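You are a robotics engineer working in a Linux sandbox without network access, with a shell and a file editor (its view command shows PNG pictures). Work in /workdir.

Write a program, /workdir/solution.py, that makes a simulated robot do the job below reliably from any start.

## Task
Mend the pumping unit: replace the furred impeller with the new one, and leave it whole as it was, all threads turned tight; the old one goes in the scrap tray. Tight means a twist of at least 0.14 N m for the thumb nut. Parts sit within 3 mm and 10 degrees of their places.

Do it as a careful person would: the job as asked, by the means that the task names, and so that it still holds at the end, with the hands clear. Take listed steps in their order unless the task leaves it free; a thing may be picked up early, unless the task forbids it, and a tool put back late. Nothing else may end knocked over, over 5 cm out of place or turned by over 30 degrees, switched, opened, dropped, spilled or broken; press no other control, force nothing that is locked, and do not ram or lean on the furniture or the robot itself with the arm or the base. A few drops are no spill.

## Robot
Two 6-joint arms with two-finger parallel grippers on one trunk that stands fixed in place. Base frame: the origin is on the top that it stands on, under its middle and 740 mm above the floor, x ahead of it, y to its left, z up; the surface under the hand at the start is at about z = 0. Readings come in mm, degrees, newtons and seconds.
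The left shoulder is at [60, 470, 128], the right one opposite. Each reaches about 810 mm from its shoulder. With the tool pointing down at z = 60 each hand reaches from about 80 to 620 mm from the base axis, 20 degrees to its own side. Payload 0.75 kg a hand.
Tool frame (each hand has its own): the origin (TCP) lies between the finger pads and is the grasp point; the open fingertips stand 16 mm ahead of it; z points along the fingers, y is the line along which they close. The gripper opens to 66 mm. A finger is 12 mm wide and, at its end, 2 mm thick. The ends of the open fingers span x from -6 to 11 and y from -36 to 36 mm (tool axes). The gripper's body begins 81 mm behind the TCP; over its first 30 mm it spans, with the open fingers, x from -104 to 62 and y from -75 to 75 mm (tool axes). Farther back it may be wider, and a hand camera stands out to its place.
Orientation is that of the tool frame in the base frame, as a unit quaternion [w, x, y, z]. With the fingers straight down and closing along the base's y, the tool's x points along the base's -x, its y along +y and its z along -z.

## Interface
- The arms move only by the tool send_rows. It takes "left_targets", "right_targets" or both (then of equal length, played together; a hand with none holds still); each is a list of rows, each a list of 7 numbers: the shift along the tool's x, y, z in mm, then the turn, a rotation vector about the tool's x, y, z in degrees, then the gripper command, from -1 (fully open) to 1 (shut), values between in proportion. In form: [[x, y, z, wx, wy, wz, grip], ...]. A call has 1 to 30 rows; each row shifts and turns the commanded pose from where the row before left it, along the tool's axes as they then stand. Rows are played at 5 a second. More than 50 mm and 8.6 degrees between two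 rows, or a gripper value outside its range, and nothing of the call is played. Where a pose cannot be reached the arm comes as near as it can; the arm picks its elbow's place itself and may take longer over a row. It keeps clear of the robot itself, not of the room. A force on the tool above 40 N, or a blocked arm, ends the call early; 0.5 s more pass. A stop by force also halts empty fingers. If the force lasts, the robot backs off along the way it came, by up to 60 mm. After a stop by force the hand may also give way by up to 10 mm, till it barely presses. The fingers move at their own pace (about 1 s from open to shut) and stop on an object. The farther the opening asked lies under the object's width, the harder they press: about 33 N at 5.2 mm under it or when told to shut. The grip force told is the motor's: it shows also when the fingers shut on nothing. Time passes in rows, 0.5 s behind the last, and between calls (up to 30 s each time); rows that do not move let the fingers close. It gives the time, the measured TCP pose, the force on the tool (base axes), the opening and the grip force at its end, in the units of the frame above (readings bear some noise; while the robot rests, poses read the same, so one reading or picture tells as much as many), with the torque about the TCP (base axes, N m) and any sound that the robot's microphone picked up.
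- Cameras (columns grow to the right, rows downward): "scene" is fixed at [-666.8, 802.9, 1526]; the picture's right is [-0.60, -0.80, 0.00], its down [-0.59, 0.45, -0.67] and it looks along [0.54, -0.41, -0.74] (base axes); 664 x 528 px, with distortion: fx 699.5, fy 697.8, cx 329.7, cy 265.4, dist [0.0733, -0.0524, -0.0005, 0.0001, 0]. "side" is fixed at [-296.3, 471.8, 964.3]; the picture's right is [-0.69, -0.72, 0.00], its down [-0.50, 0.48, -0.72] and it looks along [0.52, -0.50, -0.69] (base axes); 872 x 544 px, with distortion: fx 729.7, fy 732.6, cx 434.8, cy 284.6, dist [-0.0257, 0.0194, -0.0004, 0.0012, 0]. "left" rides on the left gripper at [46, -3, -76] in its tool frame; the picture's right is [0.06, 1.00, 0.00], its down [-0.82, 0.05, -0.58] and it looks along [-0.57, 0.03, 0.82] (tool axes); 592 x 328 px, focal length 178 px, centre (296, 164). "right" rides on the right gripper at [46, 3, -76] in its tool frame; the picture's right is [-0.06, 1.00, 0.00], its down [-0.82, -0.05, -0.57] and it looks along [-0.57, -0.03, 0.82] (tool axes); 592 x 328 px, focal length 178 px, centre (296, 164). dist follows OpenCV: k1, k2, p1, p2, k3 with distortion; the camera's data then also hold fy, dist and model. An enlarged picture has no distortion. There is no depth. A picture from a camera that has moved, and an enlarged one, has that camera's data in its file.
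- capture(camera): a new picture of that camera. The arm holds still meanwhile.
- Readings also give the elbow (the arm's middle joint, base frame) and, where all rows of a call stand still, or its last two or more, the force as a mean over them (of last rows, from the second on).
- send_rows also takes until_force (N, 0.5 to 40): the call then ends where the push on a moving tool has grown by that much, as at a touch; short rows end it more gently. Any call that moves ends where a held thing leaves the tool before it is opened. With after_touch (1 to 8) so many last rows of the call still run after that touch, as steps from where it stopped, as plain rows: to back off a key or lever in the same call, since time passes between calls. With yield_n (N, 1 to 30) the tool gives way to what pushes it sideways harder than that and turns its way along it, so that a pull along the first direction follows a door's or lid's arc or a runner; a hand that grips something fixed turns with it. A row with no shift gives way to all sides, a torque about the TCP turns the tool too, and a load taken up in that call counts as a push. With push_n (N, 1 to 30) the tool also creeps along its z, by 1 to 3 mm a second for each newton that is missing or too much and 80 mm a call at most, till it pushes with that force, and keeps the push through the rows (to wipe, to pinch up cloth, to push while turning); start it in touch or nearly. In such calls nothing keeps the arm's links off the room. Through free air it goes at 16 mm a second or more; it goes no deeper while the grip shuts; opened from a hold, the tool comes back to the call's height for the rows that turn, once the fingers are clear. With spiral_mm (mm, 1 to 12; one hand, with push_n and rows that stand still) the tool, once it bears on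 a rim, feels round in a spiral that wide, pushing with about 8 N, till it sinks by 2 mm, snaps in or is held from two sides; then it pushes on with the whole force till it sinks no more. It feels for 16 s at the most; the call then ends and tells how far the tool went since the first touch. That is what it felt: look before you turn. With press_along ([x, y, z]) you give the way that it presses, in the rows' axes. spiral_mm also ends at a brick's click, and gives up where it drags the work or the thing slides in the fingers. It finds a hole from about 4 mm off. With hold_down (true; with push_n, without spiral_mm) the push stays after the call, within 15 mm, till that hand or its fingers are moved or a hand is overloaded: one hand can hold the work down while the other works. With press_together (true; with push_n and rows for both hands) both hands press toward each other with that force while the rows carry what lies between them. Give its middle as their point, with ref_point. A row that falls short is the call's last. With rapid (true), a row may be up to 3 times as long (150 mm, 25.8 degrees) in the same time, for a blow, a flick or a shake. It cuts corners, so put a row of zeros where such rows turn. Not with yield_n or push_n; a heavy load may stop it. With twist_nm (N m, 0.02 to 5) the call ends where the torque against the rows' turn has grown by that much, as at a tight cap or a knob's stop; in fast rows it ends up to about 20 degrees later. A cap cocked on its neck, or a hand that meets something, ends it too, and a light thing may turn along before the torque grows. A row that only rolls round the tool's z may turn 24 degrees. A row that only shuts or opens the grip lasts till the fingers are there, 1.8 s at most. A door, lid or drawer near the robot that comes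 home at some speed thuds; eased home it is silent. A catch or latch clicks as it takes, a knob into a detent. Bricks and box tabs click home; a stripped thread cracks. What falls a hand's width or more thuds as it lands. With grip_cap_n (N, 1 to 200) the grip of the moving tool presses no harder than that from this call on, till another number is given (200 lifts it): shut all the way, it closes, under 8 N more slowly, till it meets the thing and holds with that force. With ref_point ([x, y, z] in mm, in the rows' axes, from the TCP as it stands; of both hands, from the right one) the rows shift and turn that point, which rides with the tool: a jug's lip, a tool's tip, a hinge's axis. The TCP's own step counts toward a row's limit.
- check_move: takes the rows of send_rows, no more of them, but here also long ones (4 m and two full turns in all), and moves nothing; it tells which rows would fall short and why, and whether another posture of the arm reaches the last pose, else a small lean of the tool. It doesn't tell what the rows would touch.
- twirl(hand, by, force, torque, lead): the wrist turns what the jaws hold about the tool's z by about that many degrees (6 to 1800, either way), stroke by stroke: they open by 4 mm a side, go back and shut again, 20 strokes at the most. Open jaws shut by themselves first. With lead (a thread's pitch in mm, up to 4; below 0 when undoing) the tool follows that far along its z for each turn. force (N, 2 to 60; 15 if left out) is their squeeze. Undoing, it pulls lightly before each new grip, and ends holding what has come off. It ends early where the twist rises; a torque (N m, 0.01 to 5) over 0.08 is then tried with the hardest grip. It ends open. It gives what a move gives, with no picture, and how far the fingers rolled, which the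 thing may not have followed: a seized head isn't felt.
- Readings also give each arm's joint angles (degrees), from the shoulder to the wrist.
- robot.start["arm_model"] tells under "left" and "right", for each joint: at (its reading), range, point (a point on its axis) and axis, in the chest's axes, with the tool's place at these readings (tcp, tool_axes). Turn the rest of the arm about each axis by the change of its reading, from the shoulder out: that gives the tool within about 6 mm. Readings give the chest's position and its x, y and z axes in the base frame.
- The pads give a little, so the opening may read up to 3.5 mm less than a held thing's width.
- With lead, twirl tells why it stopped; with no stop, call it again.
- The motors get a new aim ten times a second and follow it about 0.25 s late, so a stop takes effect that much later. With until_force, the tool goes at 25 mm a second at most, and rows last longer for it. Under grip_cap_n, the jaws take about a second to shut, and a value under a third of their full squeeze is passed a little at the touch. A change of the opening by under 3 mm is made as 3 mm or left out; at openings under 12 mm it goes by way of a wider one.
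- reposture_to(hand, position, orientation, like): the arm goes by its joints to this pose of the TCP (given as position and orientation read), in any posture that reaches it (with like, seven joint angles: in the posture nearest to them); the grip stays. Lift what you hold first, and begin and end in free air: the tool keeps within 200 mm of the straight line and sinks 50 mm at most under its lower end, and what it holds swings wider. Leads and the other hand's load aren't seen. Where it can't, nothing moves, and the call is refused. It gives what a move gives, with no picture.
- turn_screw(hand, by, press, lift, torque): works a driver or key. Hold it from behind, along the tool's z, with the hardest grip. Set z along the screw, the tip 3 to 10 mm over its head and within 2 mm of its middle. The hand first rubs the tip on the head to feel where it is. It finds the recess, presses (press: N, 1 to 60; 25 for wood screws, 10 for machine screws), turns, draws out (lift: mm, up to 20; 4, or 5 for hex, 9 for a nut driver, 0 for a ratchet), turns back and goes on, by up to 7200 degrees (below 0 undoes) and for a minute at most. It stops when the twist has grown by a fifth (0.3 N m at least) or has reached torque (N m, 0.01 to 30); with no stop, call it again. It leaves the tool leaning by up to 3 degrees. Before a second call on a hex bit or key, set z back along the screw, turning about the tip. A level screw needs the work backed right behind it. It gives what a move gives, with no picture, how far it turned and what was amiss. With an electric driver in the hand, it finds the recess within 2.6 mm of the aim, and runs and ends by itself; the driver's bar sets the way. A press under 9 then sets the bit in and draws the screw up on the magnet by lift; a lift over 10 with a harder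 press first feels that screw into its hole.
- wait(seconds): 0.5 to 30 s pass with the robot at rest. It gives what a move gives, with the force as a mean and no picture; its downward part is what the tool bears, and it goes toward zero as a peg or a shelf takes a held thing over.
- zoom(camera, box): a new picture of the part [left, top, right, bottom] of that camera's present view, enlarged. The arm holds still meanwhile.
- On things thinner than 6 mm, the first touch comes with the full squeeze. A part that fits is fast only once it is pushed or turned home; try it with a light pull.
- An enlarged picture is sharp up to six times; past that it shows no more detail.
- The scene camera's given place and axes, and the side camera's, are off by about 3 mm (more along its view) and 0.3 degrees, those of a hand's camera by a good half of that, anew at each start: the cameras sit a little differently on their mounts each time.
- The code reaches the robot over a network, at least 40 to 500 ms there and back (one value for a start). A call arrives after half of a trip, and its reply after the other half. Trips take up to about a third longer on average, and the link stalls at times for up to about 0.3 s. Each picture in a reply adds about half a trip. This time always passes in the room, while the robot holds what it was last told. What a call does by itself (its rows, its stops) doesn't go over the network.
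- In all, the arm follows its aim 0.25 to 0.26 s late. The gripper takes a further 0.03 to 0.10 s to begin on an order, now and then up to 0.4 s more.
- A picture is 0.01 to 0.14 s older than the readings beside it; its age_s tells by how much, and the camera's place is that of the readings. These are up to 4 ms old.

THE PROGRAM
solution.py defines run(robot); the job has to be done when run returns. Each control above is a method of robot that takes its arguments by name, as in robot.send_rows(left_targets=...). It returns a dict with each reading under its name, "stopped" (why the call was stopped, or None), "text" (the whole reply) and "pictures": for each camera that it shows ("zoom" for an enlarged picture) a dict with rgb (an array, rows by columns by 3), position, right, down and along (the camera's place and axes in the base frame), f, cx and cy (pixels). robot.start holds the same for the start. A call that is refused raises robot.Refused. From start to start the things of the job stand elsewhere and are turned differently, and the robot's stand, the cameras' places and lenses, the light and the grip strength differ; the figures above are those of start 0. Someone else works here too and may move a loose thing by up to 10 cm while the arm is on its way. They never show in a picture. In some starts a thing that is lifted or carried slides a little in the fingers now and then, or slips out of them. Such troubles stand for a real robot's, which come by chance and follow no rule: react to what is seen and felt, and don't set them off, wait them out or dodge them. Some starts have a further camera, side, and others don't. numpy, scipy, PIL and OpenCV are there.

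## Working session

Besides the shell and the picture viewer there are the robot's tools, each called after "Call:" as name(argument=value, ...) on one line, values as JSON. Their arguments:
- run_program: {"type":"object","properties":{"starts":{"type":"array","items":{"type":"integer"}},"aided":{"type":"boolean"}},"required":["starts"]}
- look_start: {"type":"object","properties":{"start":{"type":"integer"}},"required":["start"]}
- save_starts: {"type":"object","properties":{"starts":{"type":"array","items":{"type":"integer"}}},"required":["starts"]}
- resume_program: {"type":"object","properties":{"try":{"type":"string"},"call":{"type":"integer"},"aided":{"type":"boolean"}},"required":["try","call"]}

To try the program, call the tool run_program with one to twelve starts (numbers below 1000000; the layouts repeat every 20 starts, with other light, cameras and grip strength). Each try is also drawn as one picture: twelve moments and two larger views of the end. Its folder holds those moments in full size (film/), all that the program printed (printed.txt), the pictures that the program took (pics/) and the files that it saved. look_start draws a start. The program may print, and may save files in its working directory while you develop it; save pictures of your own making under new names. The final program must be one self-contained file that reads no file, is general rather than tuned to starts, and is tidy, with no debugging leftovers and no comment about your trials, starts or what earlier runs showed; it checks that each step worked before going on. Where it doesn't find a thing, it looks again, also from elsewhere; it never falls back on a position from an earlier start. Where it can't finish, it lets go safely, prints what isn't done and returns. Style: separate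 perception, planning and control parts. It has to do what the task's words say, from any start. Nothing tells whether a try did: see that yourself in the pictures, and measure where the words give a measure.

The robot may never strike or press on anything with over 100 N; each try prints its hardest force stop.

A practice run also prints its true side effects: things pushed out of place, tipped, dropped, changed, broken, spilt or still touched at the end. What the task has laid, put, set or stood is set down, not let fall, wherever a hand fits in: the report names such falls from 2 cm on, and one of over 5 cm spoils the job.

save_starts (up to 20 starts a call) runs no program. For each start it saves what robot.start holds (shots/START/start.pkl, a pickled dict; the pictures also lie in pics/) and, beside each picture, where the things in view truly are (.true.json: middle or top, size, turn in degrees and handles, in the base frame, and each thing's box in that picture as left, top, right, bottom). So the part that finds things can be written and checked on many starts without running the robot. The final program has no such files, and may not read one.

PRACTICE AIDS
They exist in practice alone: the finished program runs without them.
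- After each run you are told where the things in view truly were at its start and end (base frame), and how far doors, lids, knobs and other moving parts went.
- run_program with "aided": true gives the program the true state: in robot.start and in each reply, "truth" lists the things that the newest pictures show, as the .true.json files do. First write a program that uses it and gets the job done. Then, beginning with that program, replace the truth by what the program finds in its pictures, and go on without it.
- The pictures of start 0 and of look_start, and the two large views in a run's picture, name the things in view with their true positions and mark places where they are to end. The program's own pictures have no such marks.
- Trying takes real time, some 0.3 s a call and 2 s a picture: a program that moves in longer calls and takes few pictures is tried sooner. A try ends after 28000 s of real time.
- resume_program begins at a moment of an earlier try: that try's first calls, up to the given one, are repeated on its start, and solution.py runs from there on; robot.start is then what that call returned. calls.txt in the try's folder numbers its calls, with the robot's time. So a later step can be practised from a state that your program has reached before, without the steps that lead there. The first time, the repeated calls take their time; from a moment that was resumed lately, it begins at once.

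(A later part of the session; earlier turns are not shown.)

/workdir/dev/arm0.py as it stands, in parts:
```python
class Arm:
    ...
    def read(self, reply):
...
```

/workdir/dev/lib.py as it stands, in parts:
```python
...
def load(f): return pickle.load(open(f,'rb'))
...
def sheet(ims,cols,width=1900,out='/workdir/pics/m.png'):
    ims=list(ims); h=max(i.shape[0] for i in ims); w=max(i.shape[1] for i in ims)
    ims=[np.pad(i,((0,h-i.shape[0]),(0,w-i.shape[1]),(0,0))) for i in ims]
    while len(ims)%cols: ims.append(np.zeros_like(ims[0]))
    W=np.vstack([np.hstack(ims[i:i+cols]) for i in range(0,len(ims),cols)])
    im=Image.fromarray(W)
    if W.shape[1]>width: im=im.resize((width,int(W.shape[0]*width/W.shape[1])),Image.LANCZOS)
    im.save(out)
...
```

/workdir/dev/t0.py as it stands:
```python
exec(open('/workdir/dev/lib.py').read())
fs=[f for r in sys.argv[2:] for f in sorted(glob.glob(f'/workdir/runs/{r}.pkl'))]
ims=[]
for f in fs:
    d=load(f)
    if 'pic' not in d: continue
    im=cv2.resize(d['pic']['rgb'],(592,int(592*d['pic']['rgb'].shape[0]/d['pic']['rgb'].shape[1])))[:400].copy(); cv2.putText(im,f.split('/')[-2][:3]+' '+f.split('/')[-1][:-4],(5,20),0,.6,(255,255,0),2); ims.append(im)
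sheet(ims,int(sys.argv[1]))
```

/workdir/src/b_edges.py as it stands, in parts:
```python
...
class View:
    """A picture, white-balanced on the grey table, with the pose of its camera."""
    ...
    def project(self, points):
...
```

View /workdir/pics/m.png

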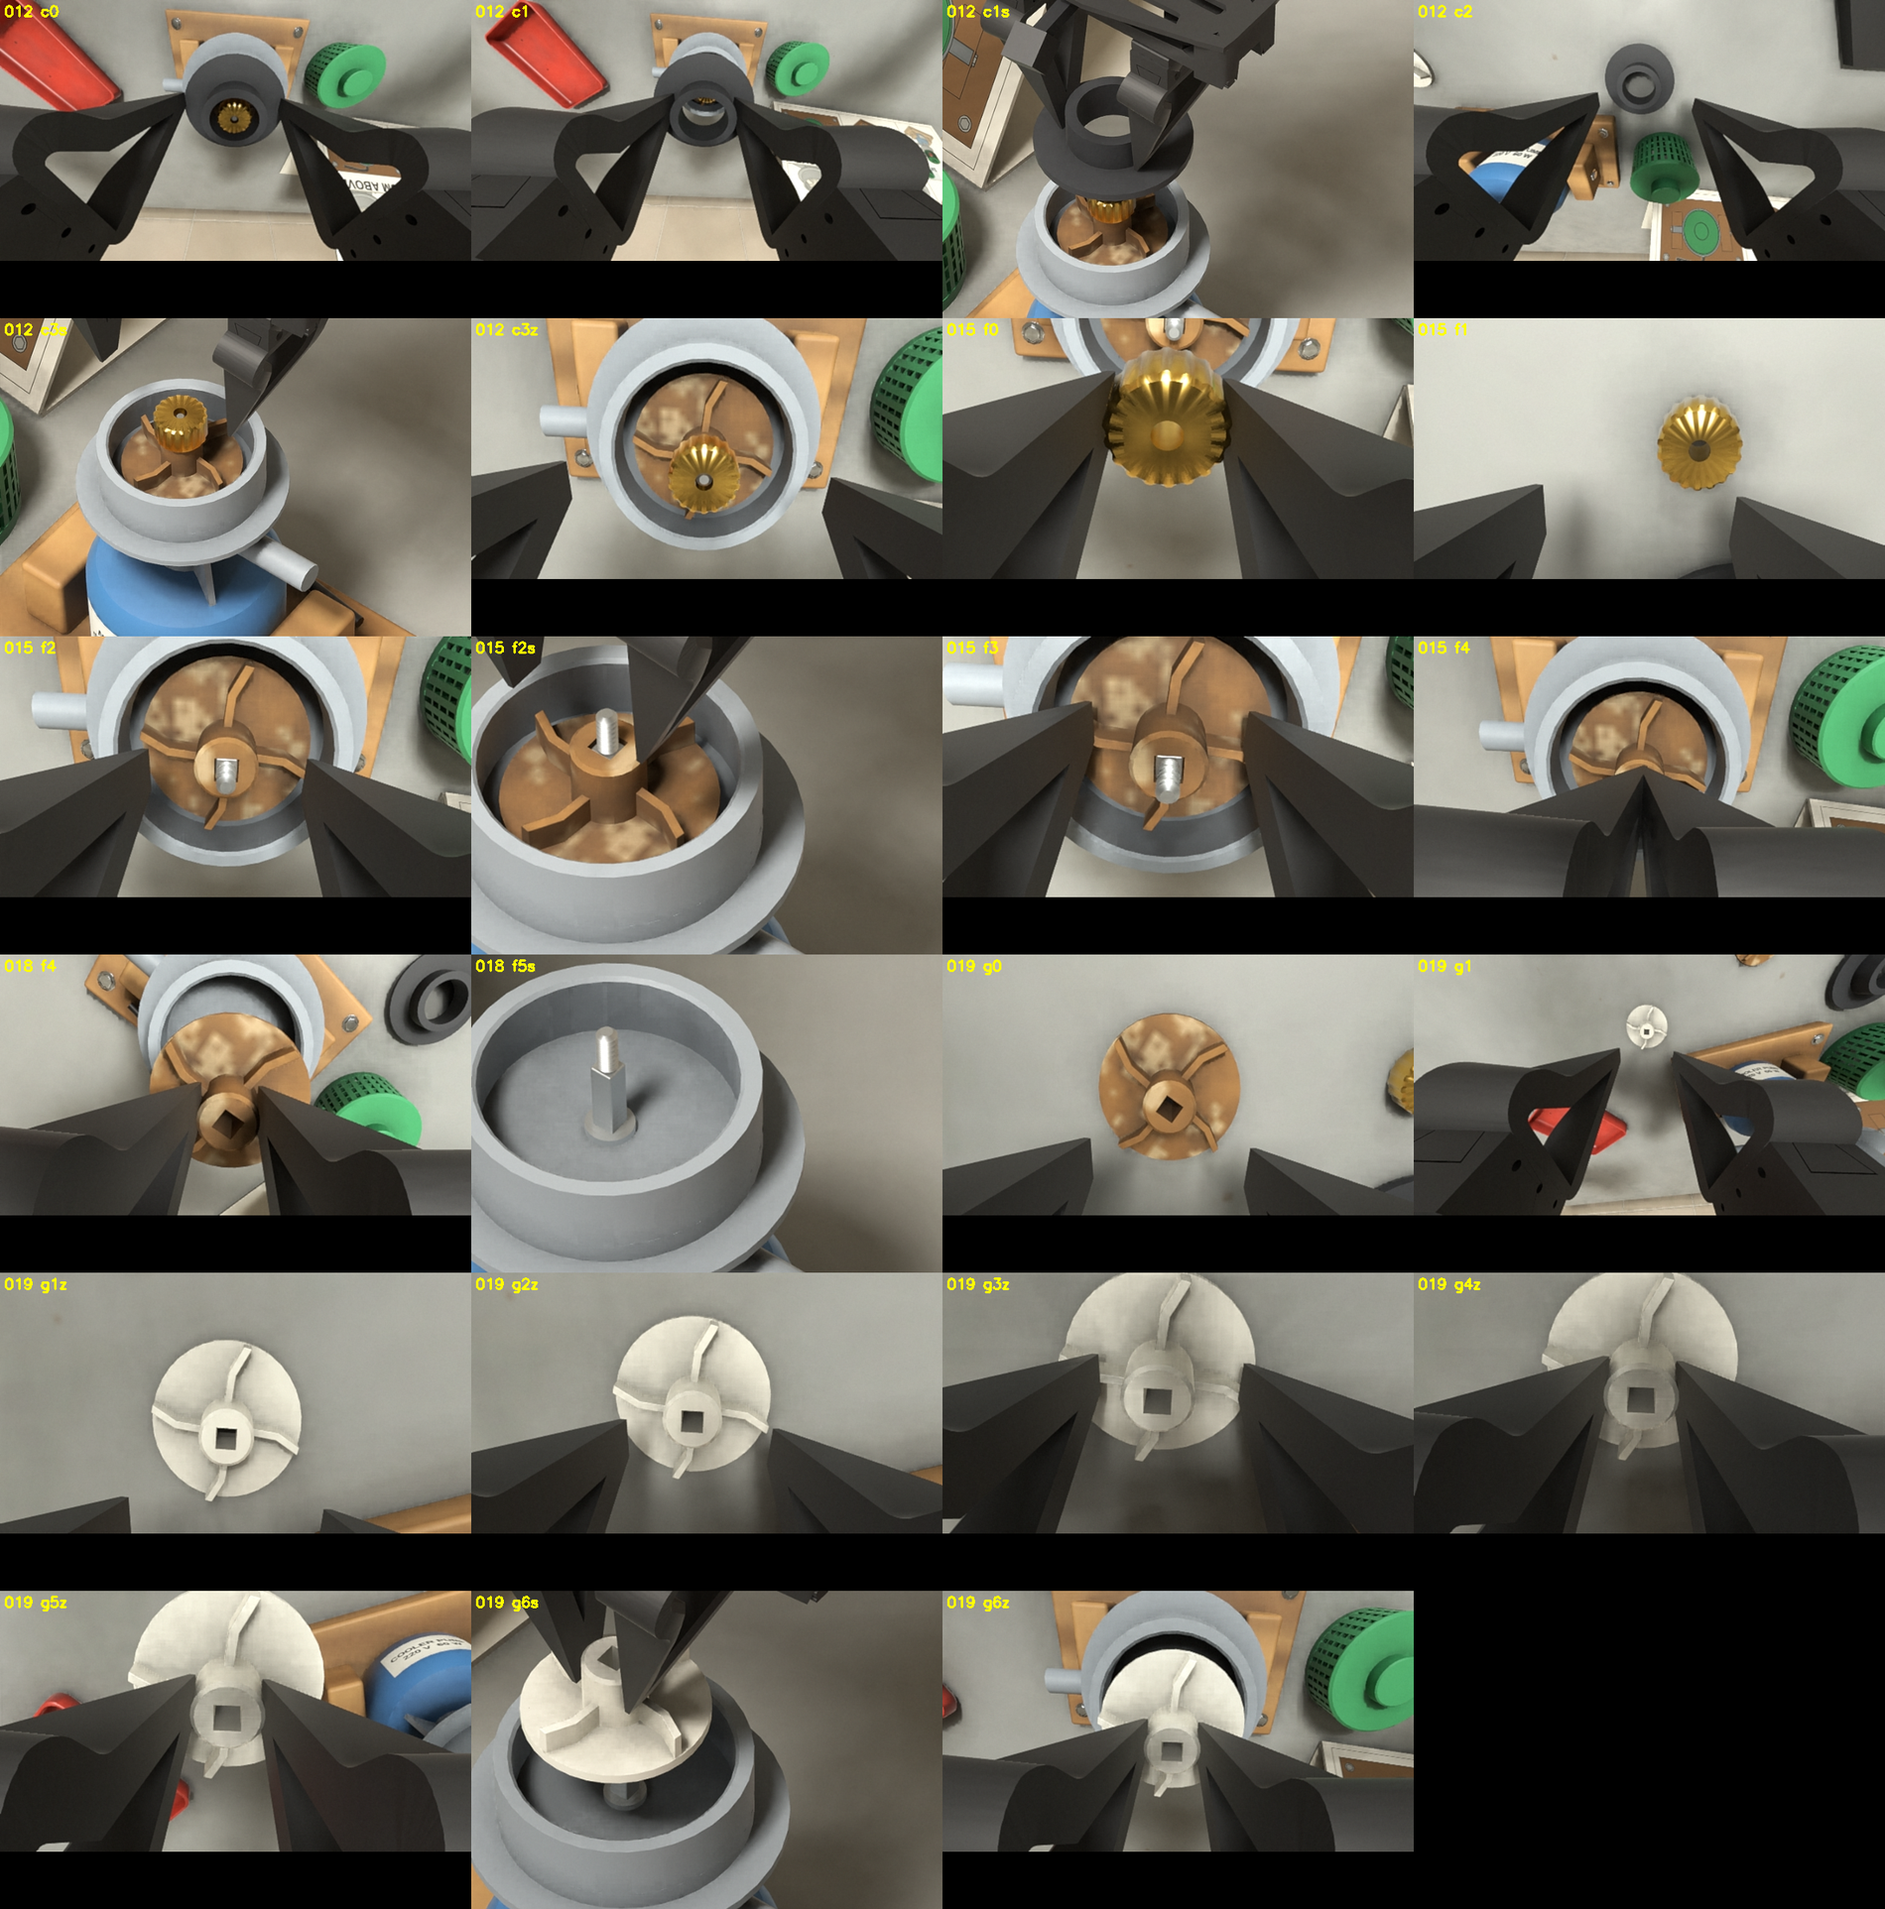

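```bash
cd /workdir && python dev/t0.py 4 '005_start9/*' '020_start9/*' '022_start9/*' '024_start9/*' '026_start9/*'; cat dev/e10.py dev/e11.py dev/e12.py dev/e13.py dev/e14.py dev/e15.py dev/e16.py
```

```text
def run(robot):
    a=D(robot,'left')
    X,Y=297,98
    q6=lambda: a.r['left_joint angles'][6]
    roll(a,q6()+160); a.show('back'); print(q6())
    a.jaw(1,grip_cap_n=25)
    for i in range(8):
        roll(a,-1); a.show('r')
    for i in range(14):
        roll(a,q6()-160); a.show('turn'); a.sync()
        p=a.p; R=a.R
        if i>=5:
            a.go(p+[0,0,2.5],R,step=1)
            print(i,'pull',a.p-p,nutz(a.pic(f'e{i}',box=[236,100,356,190])))
            if a.p[2]-p[2]>1.8: break
            a.go(p,R,step=1)
        a.grip=0.0; a.send([[0,0,0,0,0,0,a.grip]])
        roll(a,q6()+160); a.show('back'); a.sync()
        a.go([a.p[0],a.p[1],180.3+(i+1)*.71],a.R)
        a.jaw(1)
    a.go(a.p+[0,0,10],a.R,step=1);print(nutz(a.pic('ee',box=[236,100,356,190])))
    a.pic('ds','scene',box=[270,230,370,330])
def run(robot):
    a=D(robot,'left')
    X,Y=297,98.5
    R=rm([-.8,0,.7])@down(0)
    a.go([X,Y,250],a.R); a.go([X,Y,250],R)
    a.pic('f0',box=[236,100,356,190])
    a.go([120,200,250],R); a.go([120,200,40],R); a.go([120,200,8],R,step=2,until_force=6)
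    a.jaw(-.1); a.go([120,200,60],R); tr(a.pic('f1',box=[236,60,356,150]))
    a.go([120,200,250],R); a.go([X,Y,250],R); a.go([X,Y,200],R); a.trim([X,Y])
    a.pic('f2',box=[226,70,366,180]); a.pic('f2s','scene',box=[290,245,350,300])
    a.go([X,Y,168],R,step=4); a.trim([X,Y]); a.pic('f3',box=[226,90,366,200])
    a.jaw(1,grip_cap_n=20)
    for i in range(5):
        a.go(a.p+[0,0,4],a.R,step=1); tr(robot.zoom(camera='left',box=[226,90,366,200]))
    a.go([X,Y,210],R,step=5)
    a.pic('f4',box=[226,50,366,190])
    a.go([X,Y,250],R); a.go([200,-40,250],R)
    a.pic('f5s','scene',box=[290,245,350,300])
def run(robot):
    a=D(robot,'left')
    X,Y=299.5,98.8
    R=rm([-.8,0,.7])@down(37)
    a.jaw(.24)
    a.go([X,Y,190],R); a.trim([X,Y])
    a.go([X,Y,171],R,step=3); a.trim([X,Y])
    a.jaw(1,grip_cap_n=200)
    z0=a.p[2]; p0=a.p; qc=a.q()+a.lead; log=[]
    C2=np.array([1.3,.25,.22,.7,1.2,5])
    for i in range(40):
        q=a.q(); Jm=a.K.fk(q)[2]
        w=Jm[2]*180/np.pi/1000
        d=a.K.ik(np.r_[p0[:2],a.p[2]],R,q)-q
        up=np.linalg.solve(Jm,[0,0,1,0,0,0])
        mv=min(2,a.p[2]-zl) if i else 0; zl=a.p[2]
        step=w*C2*1.5+d*.6+up*mv
        a.lead=qc-q; qc=qc+step
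        a.play([qc]); t=truth(a.r,'furred impeller')
        log.append(np.r_[qc,a.q(),a.tau()])
        print(a.p,rv(a.R@R.T),a.r['left_mean force'],a.r['left_opening'],a.r['stopped'],t['centre'][2],t['yaw'],t['tilt'])
        if a.p[2]>z0+35 or a.r['stopped']: break
    np.save('log.npy',log)
    a.sync()
    a.go([X,Y,230],R,step=10)
    tr(a.pic('f4',box=[226,50,366,190]))
    a.go([X,Y,250],R); a.go([200,200,250],R)
    a.pic('f5s','scene',box=[290,245,350,300])
def run(robot):
    a=D(robot,'left')
    C=rm([-.8,0,.7])
    a.go([130,110,250],C@down(0)); a.go([130,110,50],C@down(0)); a.go([130,110,15],C@down(0),step=2,until_force=6)
    a.jaw(-.1); a.go([130,110,90],C@down(0)); tr(a.pic('g0',box=[226,40,366,150]))
    R=C@down(-19)
    a.go([130,60,120],R);a.go([187,-16,120],R); tr(a.pic('g1')); a.pic('g1z',box=[236,40,356,130])
    a.go([187,-17,60],R); a.trim([187,-17]); a.pic('g2z',box=[226,50,366,170])
    a.go([187,-17,29],R,step=4); a.trim([187,-17]); a.pic('g3z',box=[226,80,366,200])
    a.jaw(1,grip_cap_n=200); tr(a.pic('g4z',box=[226,80,366,200]))
    a.go([187,-17,60],R,step=5); a.go([187,-17,230],R); tr(a.pic('g5z',box=[226,80,366,200]))
    X,Y=299.7,98.7; R=C@down(0)
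    a.go([X,Y,230],R); a.go([X,Y,208],R,step=5); a.trim([X,Y]); tr(a.pic('g6z',box=[206,40,386,200]))
    a.pic('g6s','scene',box=[290,235,350,300])
def run(robot):
    a=D(robot,'left')
    C=rm([-.8,0,.7])
    X,Y=301.2,98.7; R=C@down(-1)
    a.go([X,Y,198],R,step=3); a.trim([X,Y]); tr(a.pic('h0',box=[206,40,386,200]))
    for z in [192,186,180,175,170,166,162,158]:
        a.go([X,Y,z],R,step=2); t=truth(a.r,'new impeller'); print('   ',a.r['left_mean force'],t['centre'],t['yaw'],t['tilt'])
        if a.r['left_mean force'][2]>25: break
    tr(a.pic('h1',box=[206,40,386,200]))
    a.pic('h1s','scene',box=[290,235,350,300])
def run(robot):
    a=D(robot,'left')
    for f in (10,15,20,25,30):
        a.send([[0,0,0,0,0,0,1]]*10,push_n=f); a.show(f'push{f}'); t=truth(a.r,'new impeller'); print('   ',brief(a.r),t['centre'],t['yaw'],t['tilt'])
    tr(a.pic('h1',box=[206,40,386,200]))
def run(robot):
    a=D(robot,'left')
    C=rm([-.8,0,.7]); X,Y=300.8,98.7
    for i in range(3):
        a.send([[0,0,-2,0,0,0,1]]+[[0,0,0,0,0,0,1]]*3); a.show('relax')
    a.jaw(.1); tr(a.r)
    a.go([X,Y,200],C@down(0),step=5); tr(a.pic('i0',box=[226,60,366,180]))
    a.go([X,Y,250],C@down(0)); R=C@down(0)
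    a.go([120,200,250],R); a.go([120,200,50],R); a.trim([120.8,201.2]); tr(a.pic('i1',box=[236,70,356,170]))
    a.go([120.8,201.2,18.5],R,step=4); a.trim([120.8,201.2]); a.pic('i2',box=[236,90,356,190])
    a.jaw(1,grip_cap_n=25); a.go([120,200,60],R,step=10); a.go([120,200,250],R); a.go([X,Y,250],R)
    a.go([X,Y,200],R); a.trim([X,Y]); tr(a.pic('i3',box=[216,60,376,190]))
    a.pic('i3s','scene',box=[290,235,350,300])
```

View /workdir/pics/m.png

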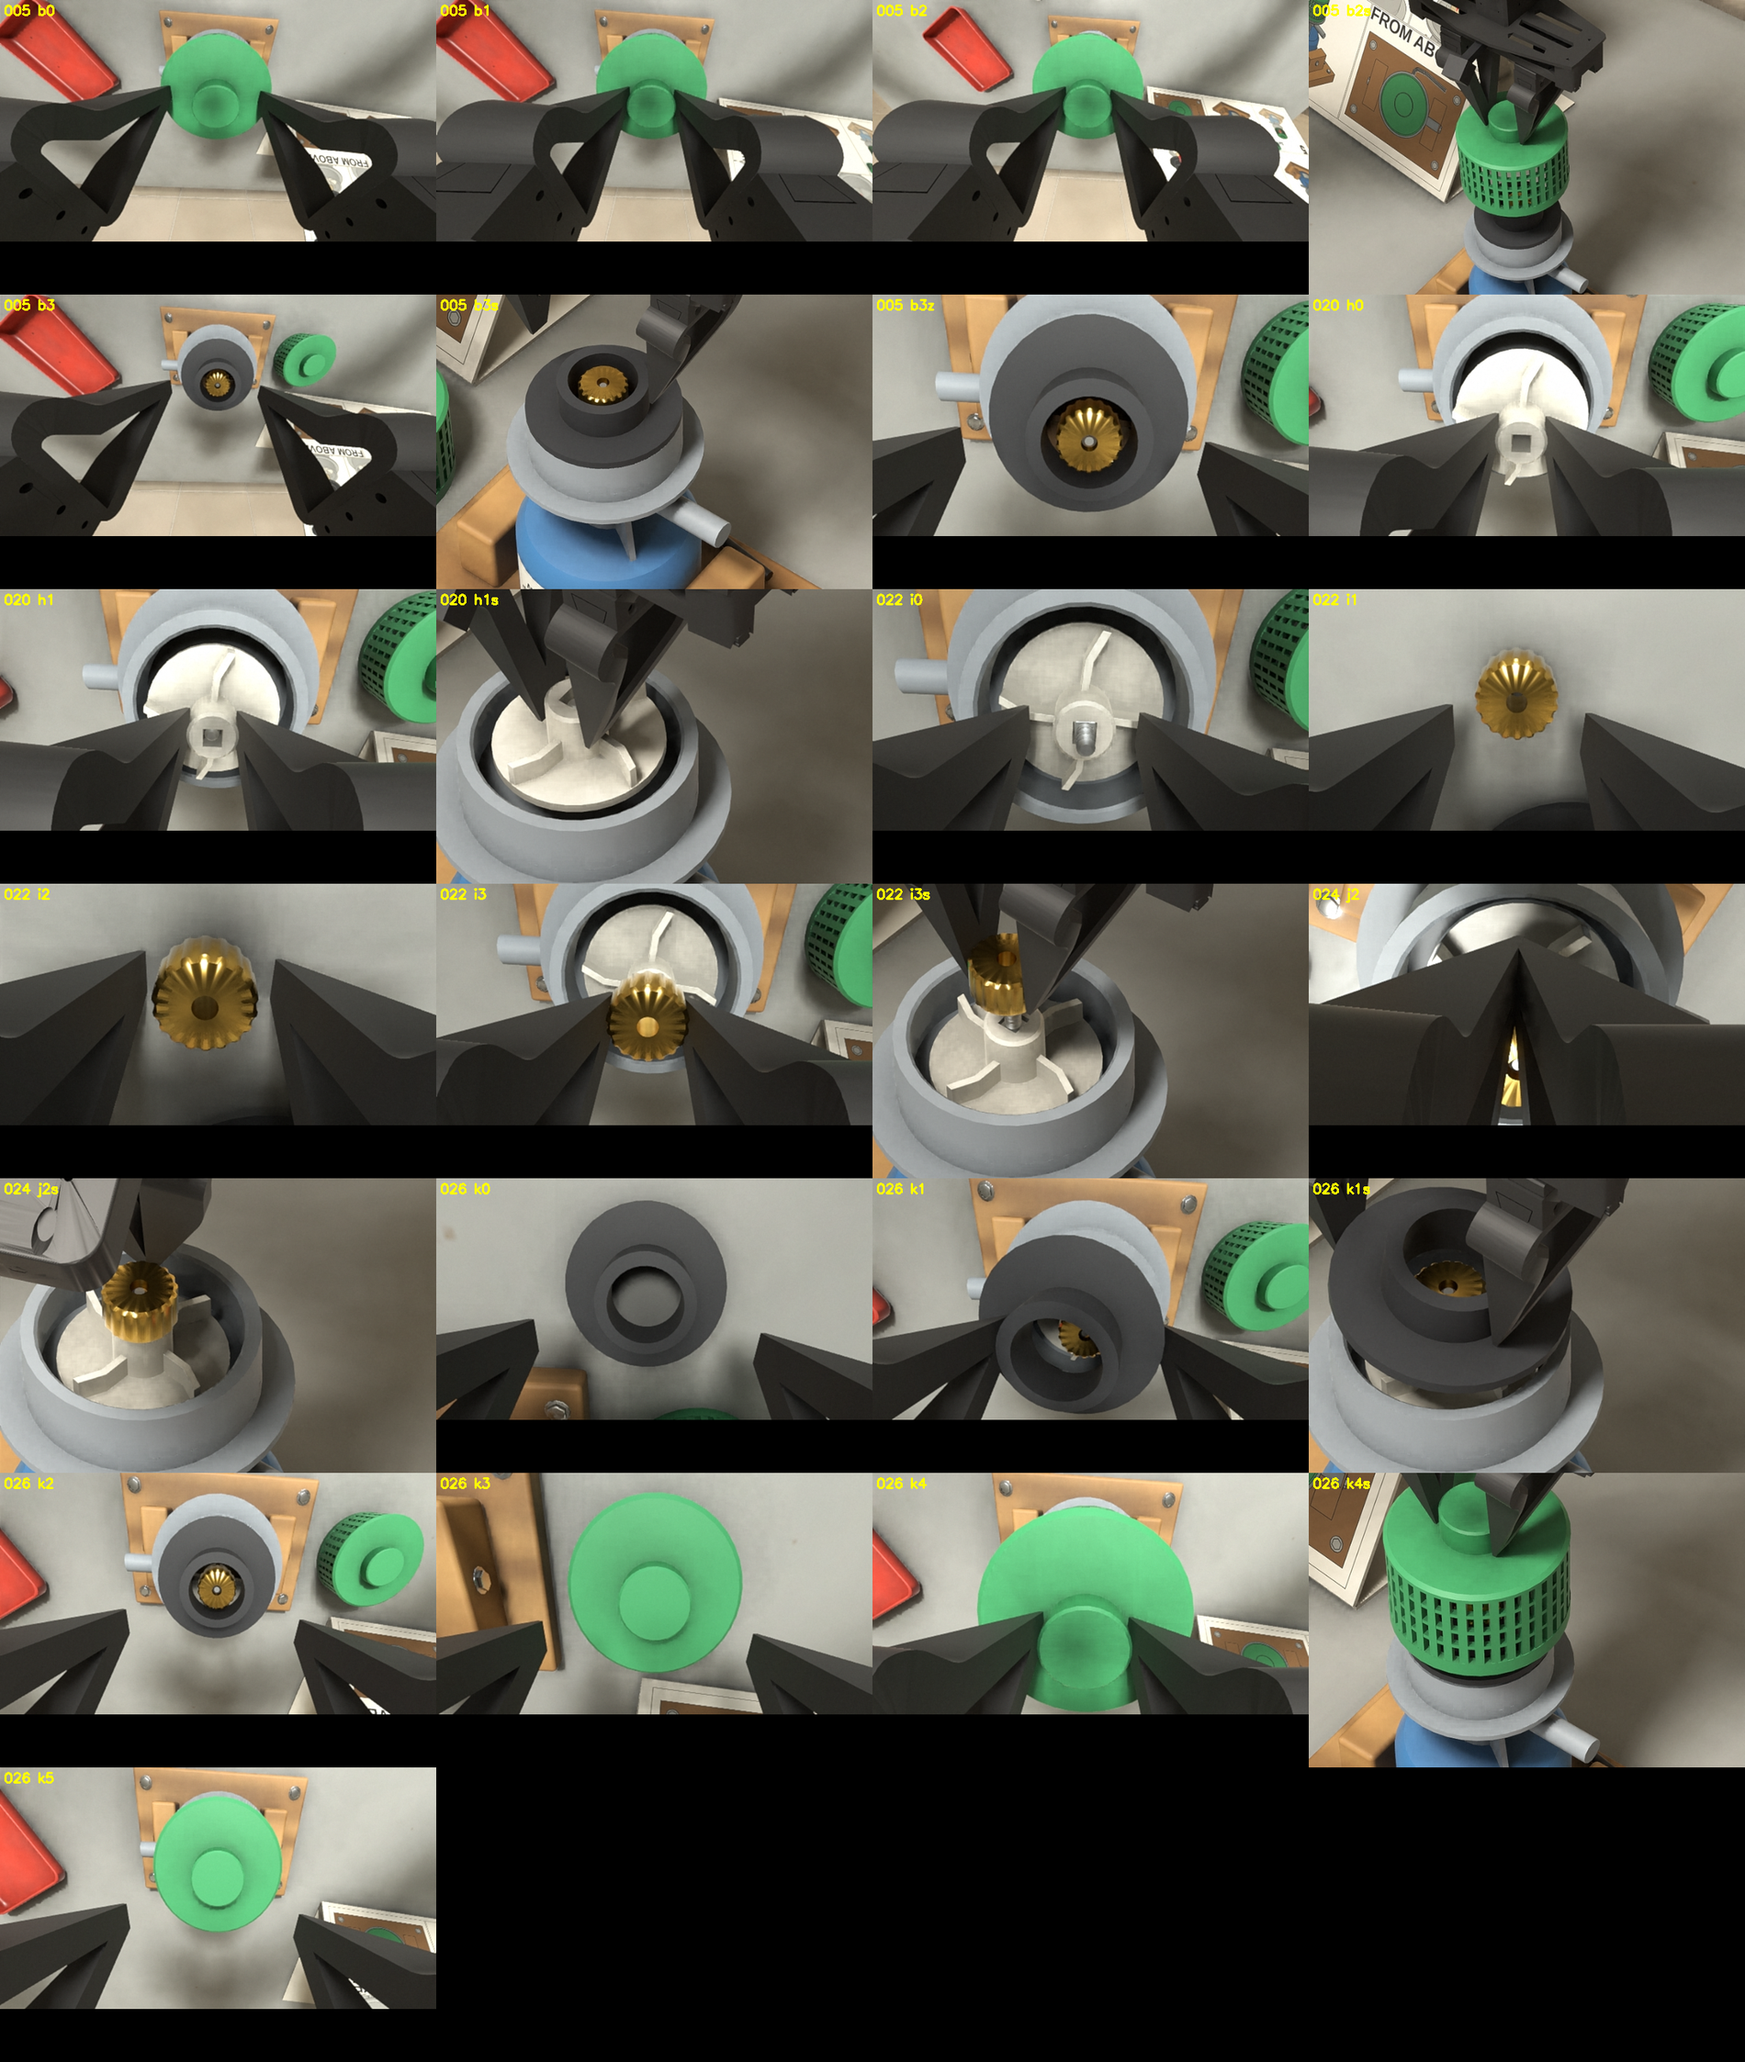

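```bash
cd /workdir && for i in 3 4 7 8 9 17 18 19 20 21 22; do echo "#### e$i"; cat dev/e$i.py; done; tail -30 runs/025_start9/printed.txt | cut -c1-220; ls runs/025_start9 runs/027_start9
```

```text
#### e3
def run(robot):
    a=A(robot,'left')
    R=rm([-.8,0,.7])@down(0)
    a.go([297,97.2,300],R,n=1)
    a.go([297,97.2,240],R,n=2)
    a.go([297,97.2,205],R,n=2,step=10)
    a.pic('b0')
    a.jaw(1,grip_cap_n=20)
    a.pic('b1')
    for i in range(4):
        a.send([[0,0,-3,0,0,0,1]]); a.show('up')
    a.go([297,97.2,270],R,n=1,step=10)
    r=a.pic('b2');print(r['truth'])
    r=a.pic('b2s','scene',box=[220,150,400,330]);print(r['truth'])
    a.go([297,260,280],R,n=1)
    a.go([297,260,90],R,n=2)
    a.go([297,260,60],R,n=1,step=5,until_force=8)
    print(a.r['text'])
    a.jaw(-1)
    a.go([297,260,150],R,n=1)
    a.go([297,260,280],R,n=1)
    a.go([297,97.2,280],R,n=1)
    a.go([297,97.2,220],R,n=2)
    a.pic('b3');a.pic('b3z',box=[216,50,376,170])
    r=a.pic('b3s','scene',box=[270,230,370,330]);print(r['truth'])
#### e4
def run(robot):
    rng=np.random.default_rng(1)
    log=[]
    for h,s in [('left',1),('right',-1)]:
        a=A(robot,h)
        a.r=robot.wait(seconds=0.5)
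        cp,cR=a.p,a.R
        def to(p,R,step=30,hold=0):
            nonlocal cp,cR
            a.send(rows_to(cp,cR,np.array(p,float),R,-1,step)+[[0,0,0,0,0,0,-1]]*hold); cp,cR=np.array(p,float),R
            log.append((h,cp,cR,{k:v for k,v in a.r.items() if k not in('pictures','text','truth')}))
        base=np.array([200,s*180,300.])
        to(base,down(0))
        for i in range(14):
            to(base+rng.uniform(-1,1,3)*[50,40,25],rm(rng.uniform(-1,1,3)*[5,5,20])@down(0),hold=2)
        for i in range(25):
            to(cp+rng.uniform(-1,1,3)*3,rm(rng.uniform(-1,1,3)*.7)@cR,hold=2)
        for i in range(3): to(cp,cR,hold=5)
        to([250,s*400,330],down(0))
    pickle.dump((robot.start['arm_model'],log),open('log.pkl','wb'))
#### e7
def run(robot):
    a=C(robot,'left')
    a.go([280,130,280],down(0),quiet=True)
    Z=[[0,0,0,0,0,0,-1]]
    qc=a.q(); q0=a.q(); log=[]
    def st(d):
        nonlocal qc
        pa,Ra,_=a.K.fk(qc); qc=qc+d; pb,Rb,_=a.K.fk(qc)
        a.send([[*map(float,Ra.T@(pb-pa)),*map(float,rv(Ra.T@Rb)),-1]]+Z*12)
        log.append(np.r_[qc-q0,a.q()-q0,a.tau(),a.r['t']])
    e=np.eye(6)
    st(-a.lead)
    for i in range(10): st(e[0]*0)
    for i in range(16): st(e[0]*.005*(-1)**i)
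    for i in range(16): st(e[0]*.3*(-1)**i)
    for k in range(2):
        for i in range(14): st(e[1]*.2)
        for i in range(14): st(-e[1]*.2)
    for k in range(2):
        for i in range(10): st(e[2]*.15)
        for i in range(10): st(-e[2]*.15)
    np.save('log.npy',log)
#### e8
def run(robot):
    a=D(robot,'left')
    R=rm([-.8,0,.7])@down(0); X,Y=297,97.2
    a.go([X,Y,215],R); a.go([X,Y,180],R,step=5); a.trim([X,Y])
    a.pic('c0')
    a.jaw(1,grip_cap_n=20)
    a.go([X,Y,200],R,step=3)
    a.go([X,Y,230],R,step=10)
    tr(a.pic('c1'));a.pic('c1s','scene',box=[270,200,380,310])
    a.go([X,Y,260],R)
    a.go([190,230,260],R)
    a.go([190,230,50],R)
    a.go([190,230,15],R,step=2,until_force=6)
    a.jaw(-1)
    a.go([190,230,80],R); tr(a.pic('c2'))
    a.go([190,230,260],R);a.go([X,Y,260],R)
    a.go([X,Y,215],R); a.trim([X,Y])
    a.pic('c3z',box=[216,50,376,170])
    r=a.pic('c3s','scene',box=[270,230,370,330]);tr(r)
#### e9
def run(robot):
    a=D(robot,'left')
    R=rm([-.8,0,.7])@down(0); X,Y=297,98
    a.jaw(-.1)
    a.go([X,Y,180],R,step=5); a.trim([X,Y])
    tr(a.pic('d0',box=[236,100,356,190]))
    for i in range(8):
        a.r=robot.twirl(hand='left',by=-360,lead=-1,force=20); a.show('tw'); print(brief(a.r))
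        tr(a.pic(f'd{i+1}',box=[236,100,356,190]))
        if a.r['left_finger_force']>3: break
    a.pic('ds','scene',box=[270,230,370,330])
#### e17
def run(robot):
    a=D(robot,'left')
    C=rm([-.8,0,.7]); X,Y=304.2,99; R=C@down(0)
    a.go([X,Y,193],R,step=2); print(nutz(a.r))
    a.send([[0,0,0,0,0,0,1]]*8,push_n=4); a.show('push'); print(nutz(a.r))
    a.send([[0,0,0,0,0,0,1]]*8,push_n=6); a.show('push'); print(nutz(a.r))
    a.pic('j0s','scene',box=[290,235,350,300])
    a.jaw(0); print(nutz(a.r))
    q6=lambda: a.r['left_joint angles'][6]
    roll(a,q6()-160); a.show('back'); a.sync()
    a.go([299.8,98.7,184.5],a.R); a.trim([299.8,98.7],tol=.6,n=3); print(nutz(a.pic('j1',box=[236,100,356,190])))
    for i in range(10):
        a.jaw(1,grip_cap_n=25)
        n=int(np.ceil((q6()+160)/24))
        a.send([[0,0,0,0,0,(q6()+160)/n,1]]*n+[[0,0,0,0,0,0,1]]*2,push_n=3,twist_nm=.12); a.show('turn'); print(q6(),brief(a.r),nutz(a.r))
        if q6()>-140: break
        a.sync(); z=a.p[2]
        a.grip=0.0; a.send([[0,0,0,0,0,0,a.grip]])
        roll(a,q6()-160); a.sync()
    a.pic('j2',box=[236,100,356,190]); a.pic('j2s','scene',box=[290,235,350,300])
#### e18
def run(robot):
    a=E(robot,'left'); a.sync()
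    C=rm([-.8,0,.7]); X,Y=299.8,98.7
    q6=lambda: a.r['left_joint angles'][6]
    def Rnow(): 
        M=C.T@a.R; return C@down(np.degrees(np.arctan2(-M[0,1],M[1,1])))
    for i in range(10):
        a.go([X,Y,max(180.5,184.5-.7*i)],Rnow()); a.trim([X,Y],tol=.7,n=2)
        a.jaw(1,grip_cap_n=25)
        n=int(np.ceil((q6()+160)/24))
        a.send([[0,0,(1.5 if i==0 else .7)/n,0,0,(q6()+160)/n,1]]*n+[[0,0,0,0,0,0,1]]*2,twist_nm=.1); a.show('turn'); print(q6(),nutz(a.r))
        if q6()>-140: break
        a.grip=0.0; a.send([[0,0,0,0,0,0,a.grip]])
        roll(a,q6()-160); a.sync()
    for i in range(14):
        a.send([[0,0,0,0,0,2,1]]+[[0,0,0,0,0,0,1]]*2); print(q6(),a.r['left_ft_torque'],a.tau()[5],nutz(a.r),truth(a.r,'new impeller')['yaw'],brief(a.r)[60:])
        if a.r['left_ft_torque'][2]>.3: break
    a.pic('j2',box=[236,100,356,190]); a.pic('j2s','scene',box=[290,235,350,300])
#### e19
def run(robot):
    a=E(robot,'left'); a.sync()
    q6=lambda: a.r['left_joint angles'][6]
    a.send([[0,0,.04,0,0,18,1]]*10+[[0,0,0,0,0,0,1]]*2); a.show('turn')
    for i in range(26):
        a.send([[0,0,0,0,0,3,1]]+[[0,0,0,0,0,0,1]]*2); print(q6(),a.p,a.r['left_ft_torque'],a.r['left_opening'],a.r['left_finger_force'],nutz(a.r)[1],truth(a.r,'new impeller')['yaw'],brief(a.r)[64:])
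        if a.r['stopped']: break
#### e20
def run(robot):
    a=E(robot,'left'); a.sync()
    C=rm([-.8,0,.7]); X,Y=300.5,98.7; R=C@down(0)
    a.jaw(0); a.go([X,Y,200],a.R,step=5); a.go([X,Y,250],R); a.jaw(-1)
    a.go([192,223,250],R); a.go([192,223,80],R); a.pic('k0',box=[216,40,376,170])
    a.go([192,223,26],R,step=8); a.trim([192.5,223.3],tol=.7,n=3); a.jaw(1,grip_cap_n=25)
    a.go([192,223,250],R); a.go([X,Y,250],R); a.go([X,Y,200],R); a.trim([X,Y],tol=.7,n=3); tr(a.pic('k1',box=[196,20,396,190]))
    t=truth(a.r,'inlet cover'); x,y=a.p[:2]+[300,100]-np.array(t['centre'][:2])
    a.go([x,y,191],R,step=3); a.trim([x,y],tol=.7,n=3); a.pic('k1s','scene',box=[290,235,350,300])
    for f in (4,10,20):
        a.send([[0,0,0,0,0,0,1]]*8,push_n=f); a.show('push'); print(truth(a.r,'inlet cover'))
    a.sync(); a.go(a.p,R); a.jaw(-1); a.go([X,Y,250],R); tr(a.pic('k2',box=[196,20,396,190]))
    a.go([300,258,250],R); a.go([300,258,130],R); a.pic('k3',box=[216,30,376,170])
    a.go([300,258,72],R,step=8); a.trim([300.5,258.3],tol=.7,n=3); a.jaw(1,grip_cap_n=25)
    a.go([300,258,290],R); a.go([X,Y,290],R); a.go([X,Y,262],R); a.trim([X,Y],tol=.7,n=3); tr(a.pic('k4',box=[196,20,396,190]))
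    t=truth(a.r,'strainer'); x,y=a.p[:2]+[300,100]-np.array(t['centre'][:2])
    a.go([x,y,250],R,step=3); a.trim([x,y],tol=.7,n=3); a.pic('k4s','scene',box=[270,215,370,320])
    a.go([x,y,215],R,step=3); print(truth(a.r,'strainer'))
    for f in (4,10,20):
        a.send([[0,0,0,0,0,0,1]]*8,push_n=f); a.show('push'); print(truth(a.r,'strainer'))
    a.sync(); a.go(a.p,R); a.jaw(-1); a.go([X,Y,290],R); tr(a.pic('k5',box=[196,20,396,190]))
#### e21
def run(robot):
    a=E(robot,'left'); a.sync(); a.show('0')
    a.r=robot.wait(seconds=1); a.show('wait'); print(a.r['text'])
    a.send([[0,0,0,0,0,0,1]]*4); a.show('still')
    a.send([[0,0,0,0,0,0,1]]*4); a.show('still')
    a.jaw(.1); a.show('open')
    a.go([300,98.7,200],a.R,step=5); a.go([300,98.7,260],a.R)
    print(robot.check_move(left_targets=[[0,0,0,0,0,0,0]])['text'])
    print(robot.check_move(left_targets=[[-400,0,0,0,0,0,0]])['text'])
    R=down(0); q=Rot.from_matrix(R).as_quat()
    for p in ([300,100,260],[300,100,250],[300,100,260],[302,100,260],[302,102,260],[250,150,260],[300,100,260],[300,100,260]):
        a.r=robot.reposture_to(hand='left',position=p,orientation=[q[3],q[0],q[1],q[2]]); a.show(f'rep {a.p-p}')
    print(a.r['text'])
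#### e22
def run(robot):
    a=E(robot,'right'); a.sync()
    cam=robot.start['pictures']['scene']; print(cam['position'])
    P=np.array([300,-200,200.])
    d=cam['position']-P; az=np.degrees(np.arctan2(d[1],d[0]))
    for k,y in enumerate((az-180,az-90,az+90-360,az-135)):
        y=(y+180)%360-180
        a.go(P,down(y)); print(y)
        a.pic(f'gr{k}','scene',boxaround(cam,P+[0,0,100],170))
        a.pic(f'gs{k}','side',boxaround(robot.start['pictures']['side'],P+[0,0,100],170))
turn t 616.6 p [299.6  99.4 181.6] rot [ -0.62  -0.25 -76.35] F [-0.1, 0.4, 0.2] T [0.11, 0.18, 0.07] open 20.3 23.1 
-22.7 [299.7  99.4 181.6] [0.25, 0.27, 0.04] 20.3 23.0 -48.0 -1.0 
-25.5 [299.7  99.4 181.6] [0.28, 0.15, 0.05] 20.3 23.1 -51.0 -1.0 
-29.0 [299.7  99.4 181.6] [-0.2, -0.22, 0.05] 20.3 23.0 -55.0 -1.0 
-31.8 [299.8  99.4 181.6] [0.13, -0.01, 0.06] 20.3 23.1 -57.0 -1.0 
-34.6 [299.8  99.4 181.6] [0.09, -0.01, 0.05] 20.3 22.9 -60.0 -1.0 
-37.8 [299.9  99.4 181.6] [-0.26, -0.27, 0.03] 20.3 23.3 -63.0 -1.0 
-40.6 [299.9  99.4 181.6] [0.3, 0.16, 0.0] 20.3 22.9 -66.0 -1.0 
-43.5 [300.   99.4 181.6] [-0.18, 0.04, 0.08] 20.3 23.4 -69.0 -1.0 
-47.0 [300.   99.3 181.6] [-0.28, -0.2, 0.05] 20.3 23.1 -72.0 -1.0 
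-49.8 [300.1  99.3 181.6] [0.27, 0.17, 0.06] 20.3 23.1 -75.0 -1.0 
-52.8 [300.1  99.3 181.6] [-0.12, -0.12, 0.05] 20.3 22.9 -78.0 -1.0 
-55.9 [300.1  99.3 181.6] [-0.14, -0.14, 0.05] 20.3 23.1 -81.0 -1.0 
-58.5 [300.1  99.3 181.6] [-0.15, -0.01, 0.09] 20.3 23.3 -83.0 -1.0 
-61.3 [300.1  99.3 181.7] [-0.16, -0.13, 0.11] 20.3 22.8 -85.0 -1.0 
-64.1 [300.1  99.2 181.7] [-0.16, -0.05, 0.13] 20.3 22.4 -87.0 -1.0 
-67.2 [300.1  99.2 181.7] [-0.2, -0.06, 0.18] 20.3 22.9 -89.0 -1.0 
-70.2 [300.2  99.2 181.8] [-0.29, -0.18, 0.22] 20.3 22.8 -91.0 -1.0 
-73.2 [300.3  99.3 181.7] [-0.13, -0.23, 0.24] 20.3 22.7 -92.0 -1.0 
-76.0 [300.4  99.4 181.7] [0.29, 0.21, 0.23] 20.3 23.3 -94.0 -2.0 
-78.9 [300.6  99.5 181.7] [-0.02, 0.01, 0.27] 20.3 23.4 -95.0 -2.0 
-81.9 [301.1 100.1 181.7] [-0.22, -0.14, 0.23] 20.3 23.8 -95.0 -2.0 
-85.0 [301.6 100.3 181.7] [0.07, -0.12, 0.25] 20.7 24.1 -96.0 -2.0 
-88.2 [301.9 100.2 181.8] [0.11, -0.08, 0.21] 20.7 24.6 -96.0 -2.0 
-91.9 [302.6 100.4 181.7] [0.01, -0.15, 0.08] 20.3 22.7 -96.0 -2.0 
-95.0 [303.3 100.3 181.5] [0.21, 0.04, 0.09] 20.3 22.6 -96.0 -2.0 
-97.8 [303.8 100.3 181.5] [0.19, 0.02, 0.13] 19.9 22.0 -96.0 -2.0 
runs/025_start9:
calls.txt
film
film.png
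printed.txt
solution.py

runs/027_start9:
calls.txt
film
film.png
printed.txt
solution.py
```

```bash
cd /workdir && cat > dev/layouts.py <<'E'
exec(open('/workdir/dev/lib.py').read())
for n in range(20):
    T={}
    for f in glob.glob(f'/workdir/shots/{n}/**/*.true.json',recursive=True):
        j=json.load(open(f)); 
        for t in (j if isinstance(j,list) else j.get('things',j.get('truth'))): T[t['name']]=t
    st=load(f'/workdir/shots/{n}/start.pkl')
    g=lambda k:(T[k]['centre'][:2],T[k]['yaw']) if k in T else None
    print(n,'pump',g('strainer')[0],'imp',g('new impeller'),'tray',g('scrap tray'),'leaf',g('leaflet'),'side' in st['pictures'],np.round(st['left_position']),np.round(st['right_position']))
E
python dev/layouts.py; head -c 1500 $(ls shots/0/*/*.true.json shots/0/*.true.json 2>/dev/null| head -1)
```

```text
0 pump [250.0, 0.0] imp ([332.0, -177.0], -7.0) tray ([282.0, -312.0], -79.0) leaf ([431.0, 332.0], -85.0) True [300. 470. 326.] [ 238. -345.  387.]
1 pump [250.0, 100.0] imp ([271.0, 243.0], -50.0) tray None leaf ([495.0, 480.0], -75.0) True [281. 216. 330.] [ 301. -470.  326.]
2 pump [200.0, 50.0] imp ([94.0, -108.0], -62.0) tray ([264.0, -276.0], -60.0) leaf ([516.0, 339.0], -97.0) True [300. 470. 357.] [ 242. -342.  360.]
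3 pump [200.0, 100.0] imp ([136.0, -87.0], 81.0) tray ([318.0, -160.0], -65.0) leaf ([446.0, 476.0], -101.0) True [300. 470. 326.] [ 292. -201.  330.]
4 pump [200.0, 100.0] imp ([258.0, -75.0], -55.0) tray ([281.0, -236.0], -83.0) leaf ([404.0, 398.0], -88.0) True [300. 471. 326.] [ 278. -220.  330.]
5 pump [150.0, 50.0] imp ([286.0, 6.0], 38.0) tray ([69.0, -218.0], -76.0) leaf ([453.0, 352.0], -97.0) True [300. 470. 326.] [ 329. -338.  330.]
6 pump [300.0, 100.0] imp ([183.0, 89.0], 50.0) tray ([313.0, -129.0], -92.0) leaf None True [262. 124. 329.] [ 265. -118.  328.]
7 pump [300.0, 50.0] imp ([155.0, 48.0], 123.0) tray ([375.0, -221.0], -110.0) leaf ([487.0, 462.0], -84.0) True [300. 470. 327.] [ 293. -200.  329.]
8 pump [200.0, 0.0] imp ([118.0, -172.0], -97.0) tray ([233.0, -327.0], -73.0) leaf ([416.0, 348.0], -82.0) True [300. 470. 328.] [ 289. -394.  331.]
9 pump [300.0, 100.0] imp ([187.0, -16.0], -19.0) tray ([322.0, -190.0], -61.0) leaf ([489.0, 454.0], -95.0) True [301. 470. 327.] [ 305. -181.  329.]
10 pump [200.0, 100.0] imp ([283.0, -71.0], -70.0) tray ([99.0, -193.0], -63.0) leaf ([524.0, 327.0], -99.0) True [300. 470. 326.] [ 285. -211.  330.]
11 pump [200.0, 100.0] imp ([153.0, -71.0], -135.0) tray ([205.0, -198.0], -87.0) leaf ([461.0, 378.0], -90.0) True [300. 470. 327.] [ 314. -276.  330.]
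12 pump [150.0, 0.0] imp ([140.0, -221.0], -125.0) tray ([289.0, -251.0], -94.0) leaf ([424.0, 301.0], -89.0) True [300. 470. 326.] [ 328. -464.  353.]
13 pump [250.0, -50.0] imp ([345.0, -74.0], 129.0) tray ([164.0, -258.0], -121.0) leaf None True [300. 471. 326.] [ 323. -360.  330.]
14 pump [250.0, 0.0] imp ([81.0, -151.0], -93.0) tray ([328.0, -334.0], -100.0) leaf None True [300. 471. 326.] [ 274. -316.  372.]
15 pump [300.0, 100.0] imp ([143.0, -32.0], -115.0) tray ([225.0, -186.0], -121.0) leaf ([506.0, 315.0], -81.0) True [279.  83. 328.] [ 285. -210.  330.]
16 pump [150.0, 50.0] imp ([216.0, -93.0], -138.0) tray ([79.0, -266.0], -78.0) leaf ([456.0, 231.0], -101.0) True [300. 470. 326.] [ 289. -303.  330.]
17 pump [300.0, 50.0] imp ([236.0, -114.0], -34.0) tray ([392.0, -151.0], -111.0) leaf ([493.0, 420.0], -105.0) True [300. 470. 326.] [ 316. -275.  330.]
18 pump [250.0, 0.0] imp ([212.0, -176.0], -13.0) tray ([304.0, -290.0], -96.0) leaf ([439.0, 155.0], -89.0) True [301. 470. 327.] [ 283. -309.  330.]
19 pump [200.0, 100.0] imp ([267.0, -39.0], 128.0) tray ([301.0, -166.0], -88.0) leaf None True [276.  89. 328.] [ 309. -174.  329.]
{"time_s": 0.0, "things": [{"name": "new impeller", "centre": [332.0, -177.0, 11.0], "size": [52.0, 52.0, 21.0], "yaw": -7.0, "tilt": 0, "foot_top_z": [0.0, 21.0]}, {"name": "inlet cover", "centre": [250.0, 0.0, 166.0], "size": [72.0, 70.0, 24.0], "yaw": -90.0, "tilt": 0, "foot_top_z": [154.0, 178.0]}, {"name": "strainer", "centre": [250.0, 0.0, 168.0], "size": [86.0, 86.0, 68.0], "yaw": -90.0, "tilt": 0, "foot_top_z": [134.0, 202.0]}, {"name": "scrap", "top": [282.0, -312.0, 4.0], "size": [114.0, 144.0], "yaw": -79.0}, {"name": "leaflet", "centre": [431.0, 332.0, 133.0], "size": [420.0, 193.0, 265.0], "yaw": -85.0, "tilt": 0, "foot_top_z":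 [0.0, 265.0], "box": [99, 77, 349, 239]}, {"name": "scrap tray", "centre": [282.0, -312.0, 13.0], "size": [120.0, 150.0, 25.0], "yaw": -79.0, "tilt": 0, "foot_top_z": [0.0, 25.0]}]}
```

```bash
cd /workdir && cat > dev/t5.py <<'E'
exec(open('/workdir/dev/lib.py').read())
ims=[]
xs=np.arange(620,-100,-3.); ys=np.arange(620,-620,-3.)
X,Y=np.meshgrid(xs,ys,indexing='ij'); P=np.dstack([X,Y,0*X])
for n in map(int,sys.argv[1:]):
    st=load(f'/workdir/shots/{n}/start.pkl')
    for c in ('scene','side','left','right'):
        v=View(st['pictures'][c]); px=v.project(P).astype(np.float32)
        ims.append(cv2.remap(v.raw,px,None,cv2.INTER_LINEAR))
sheet(ims,4)
E
python dev/t5.py 1 6 12 13 15 18
```

```text
(no output)
```

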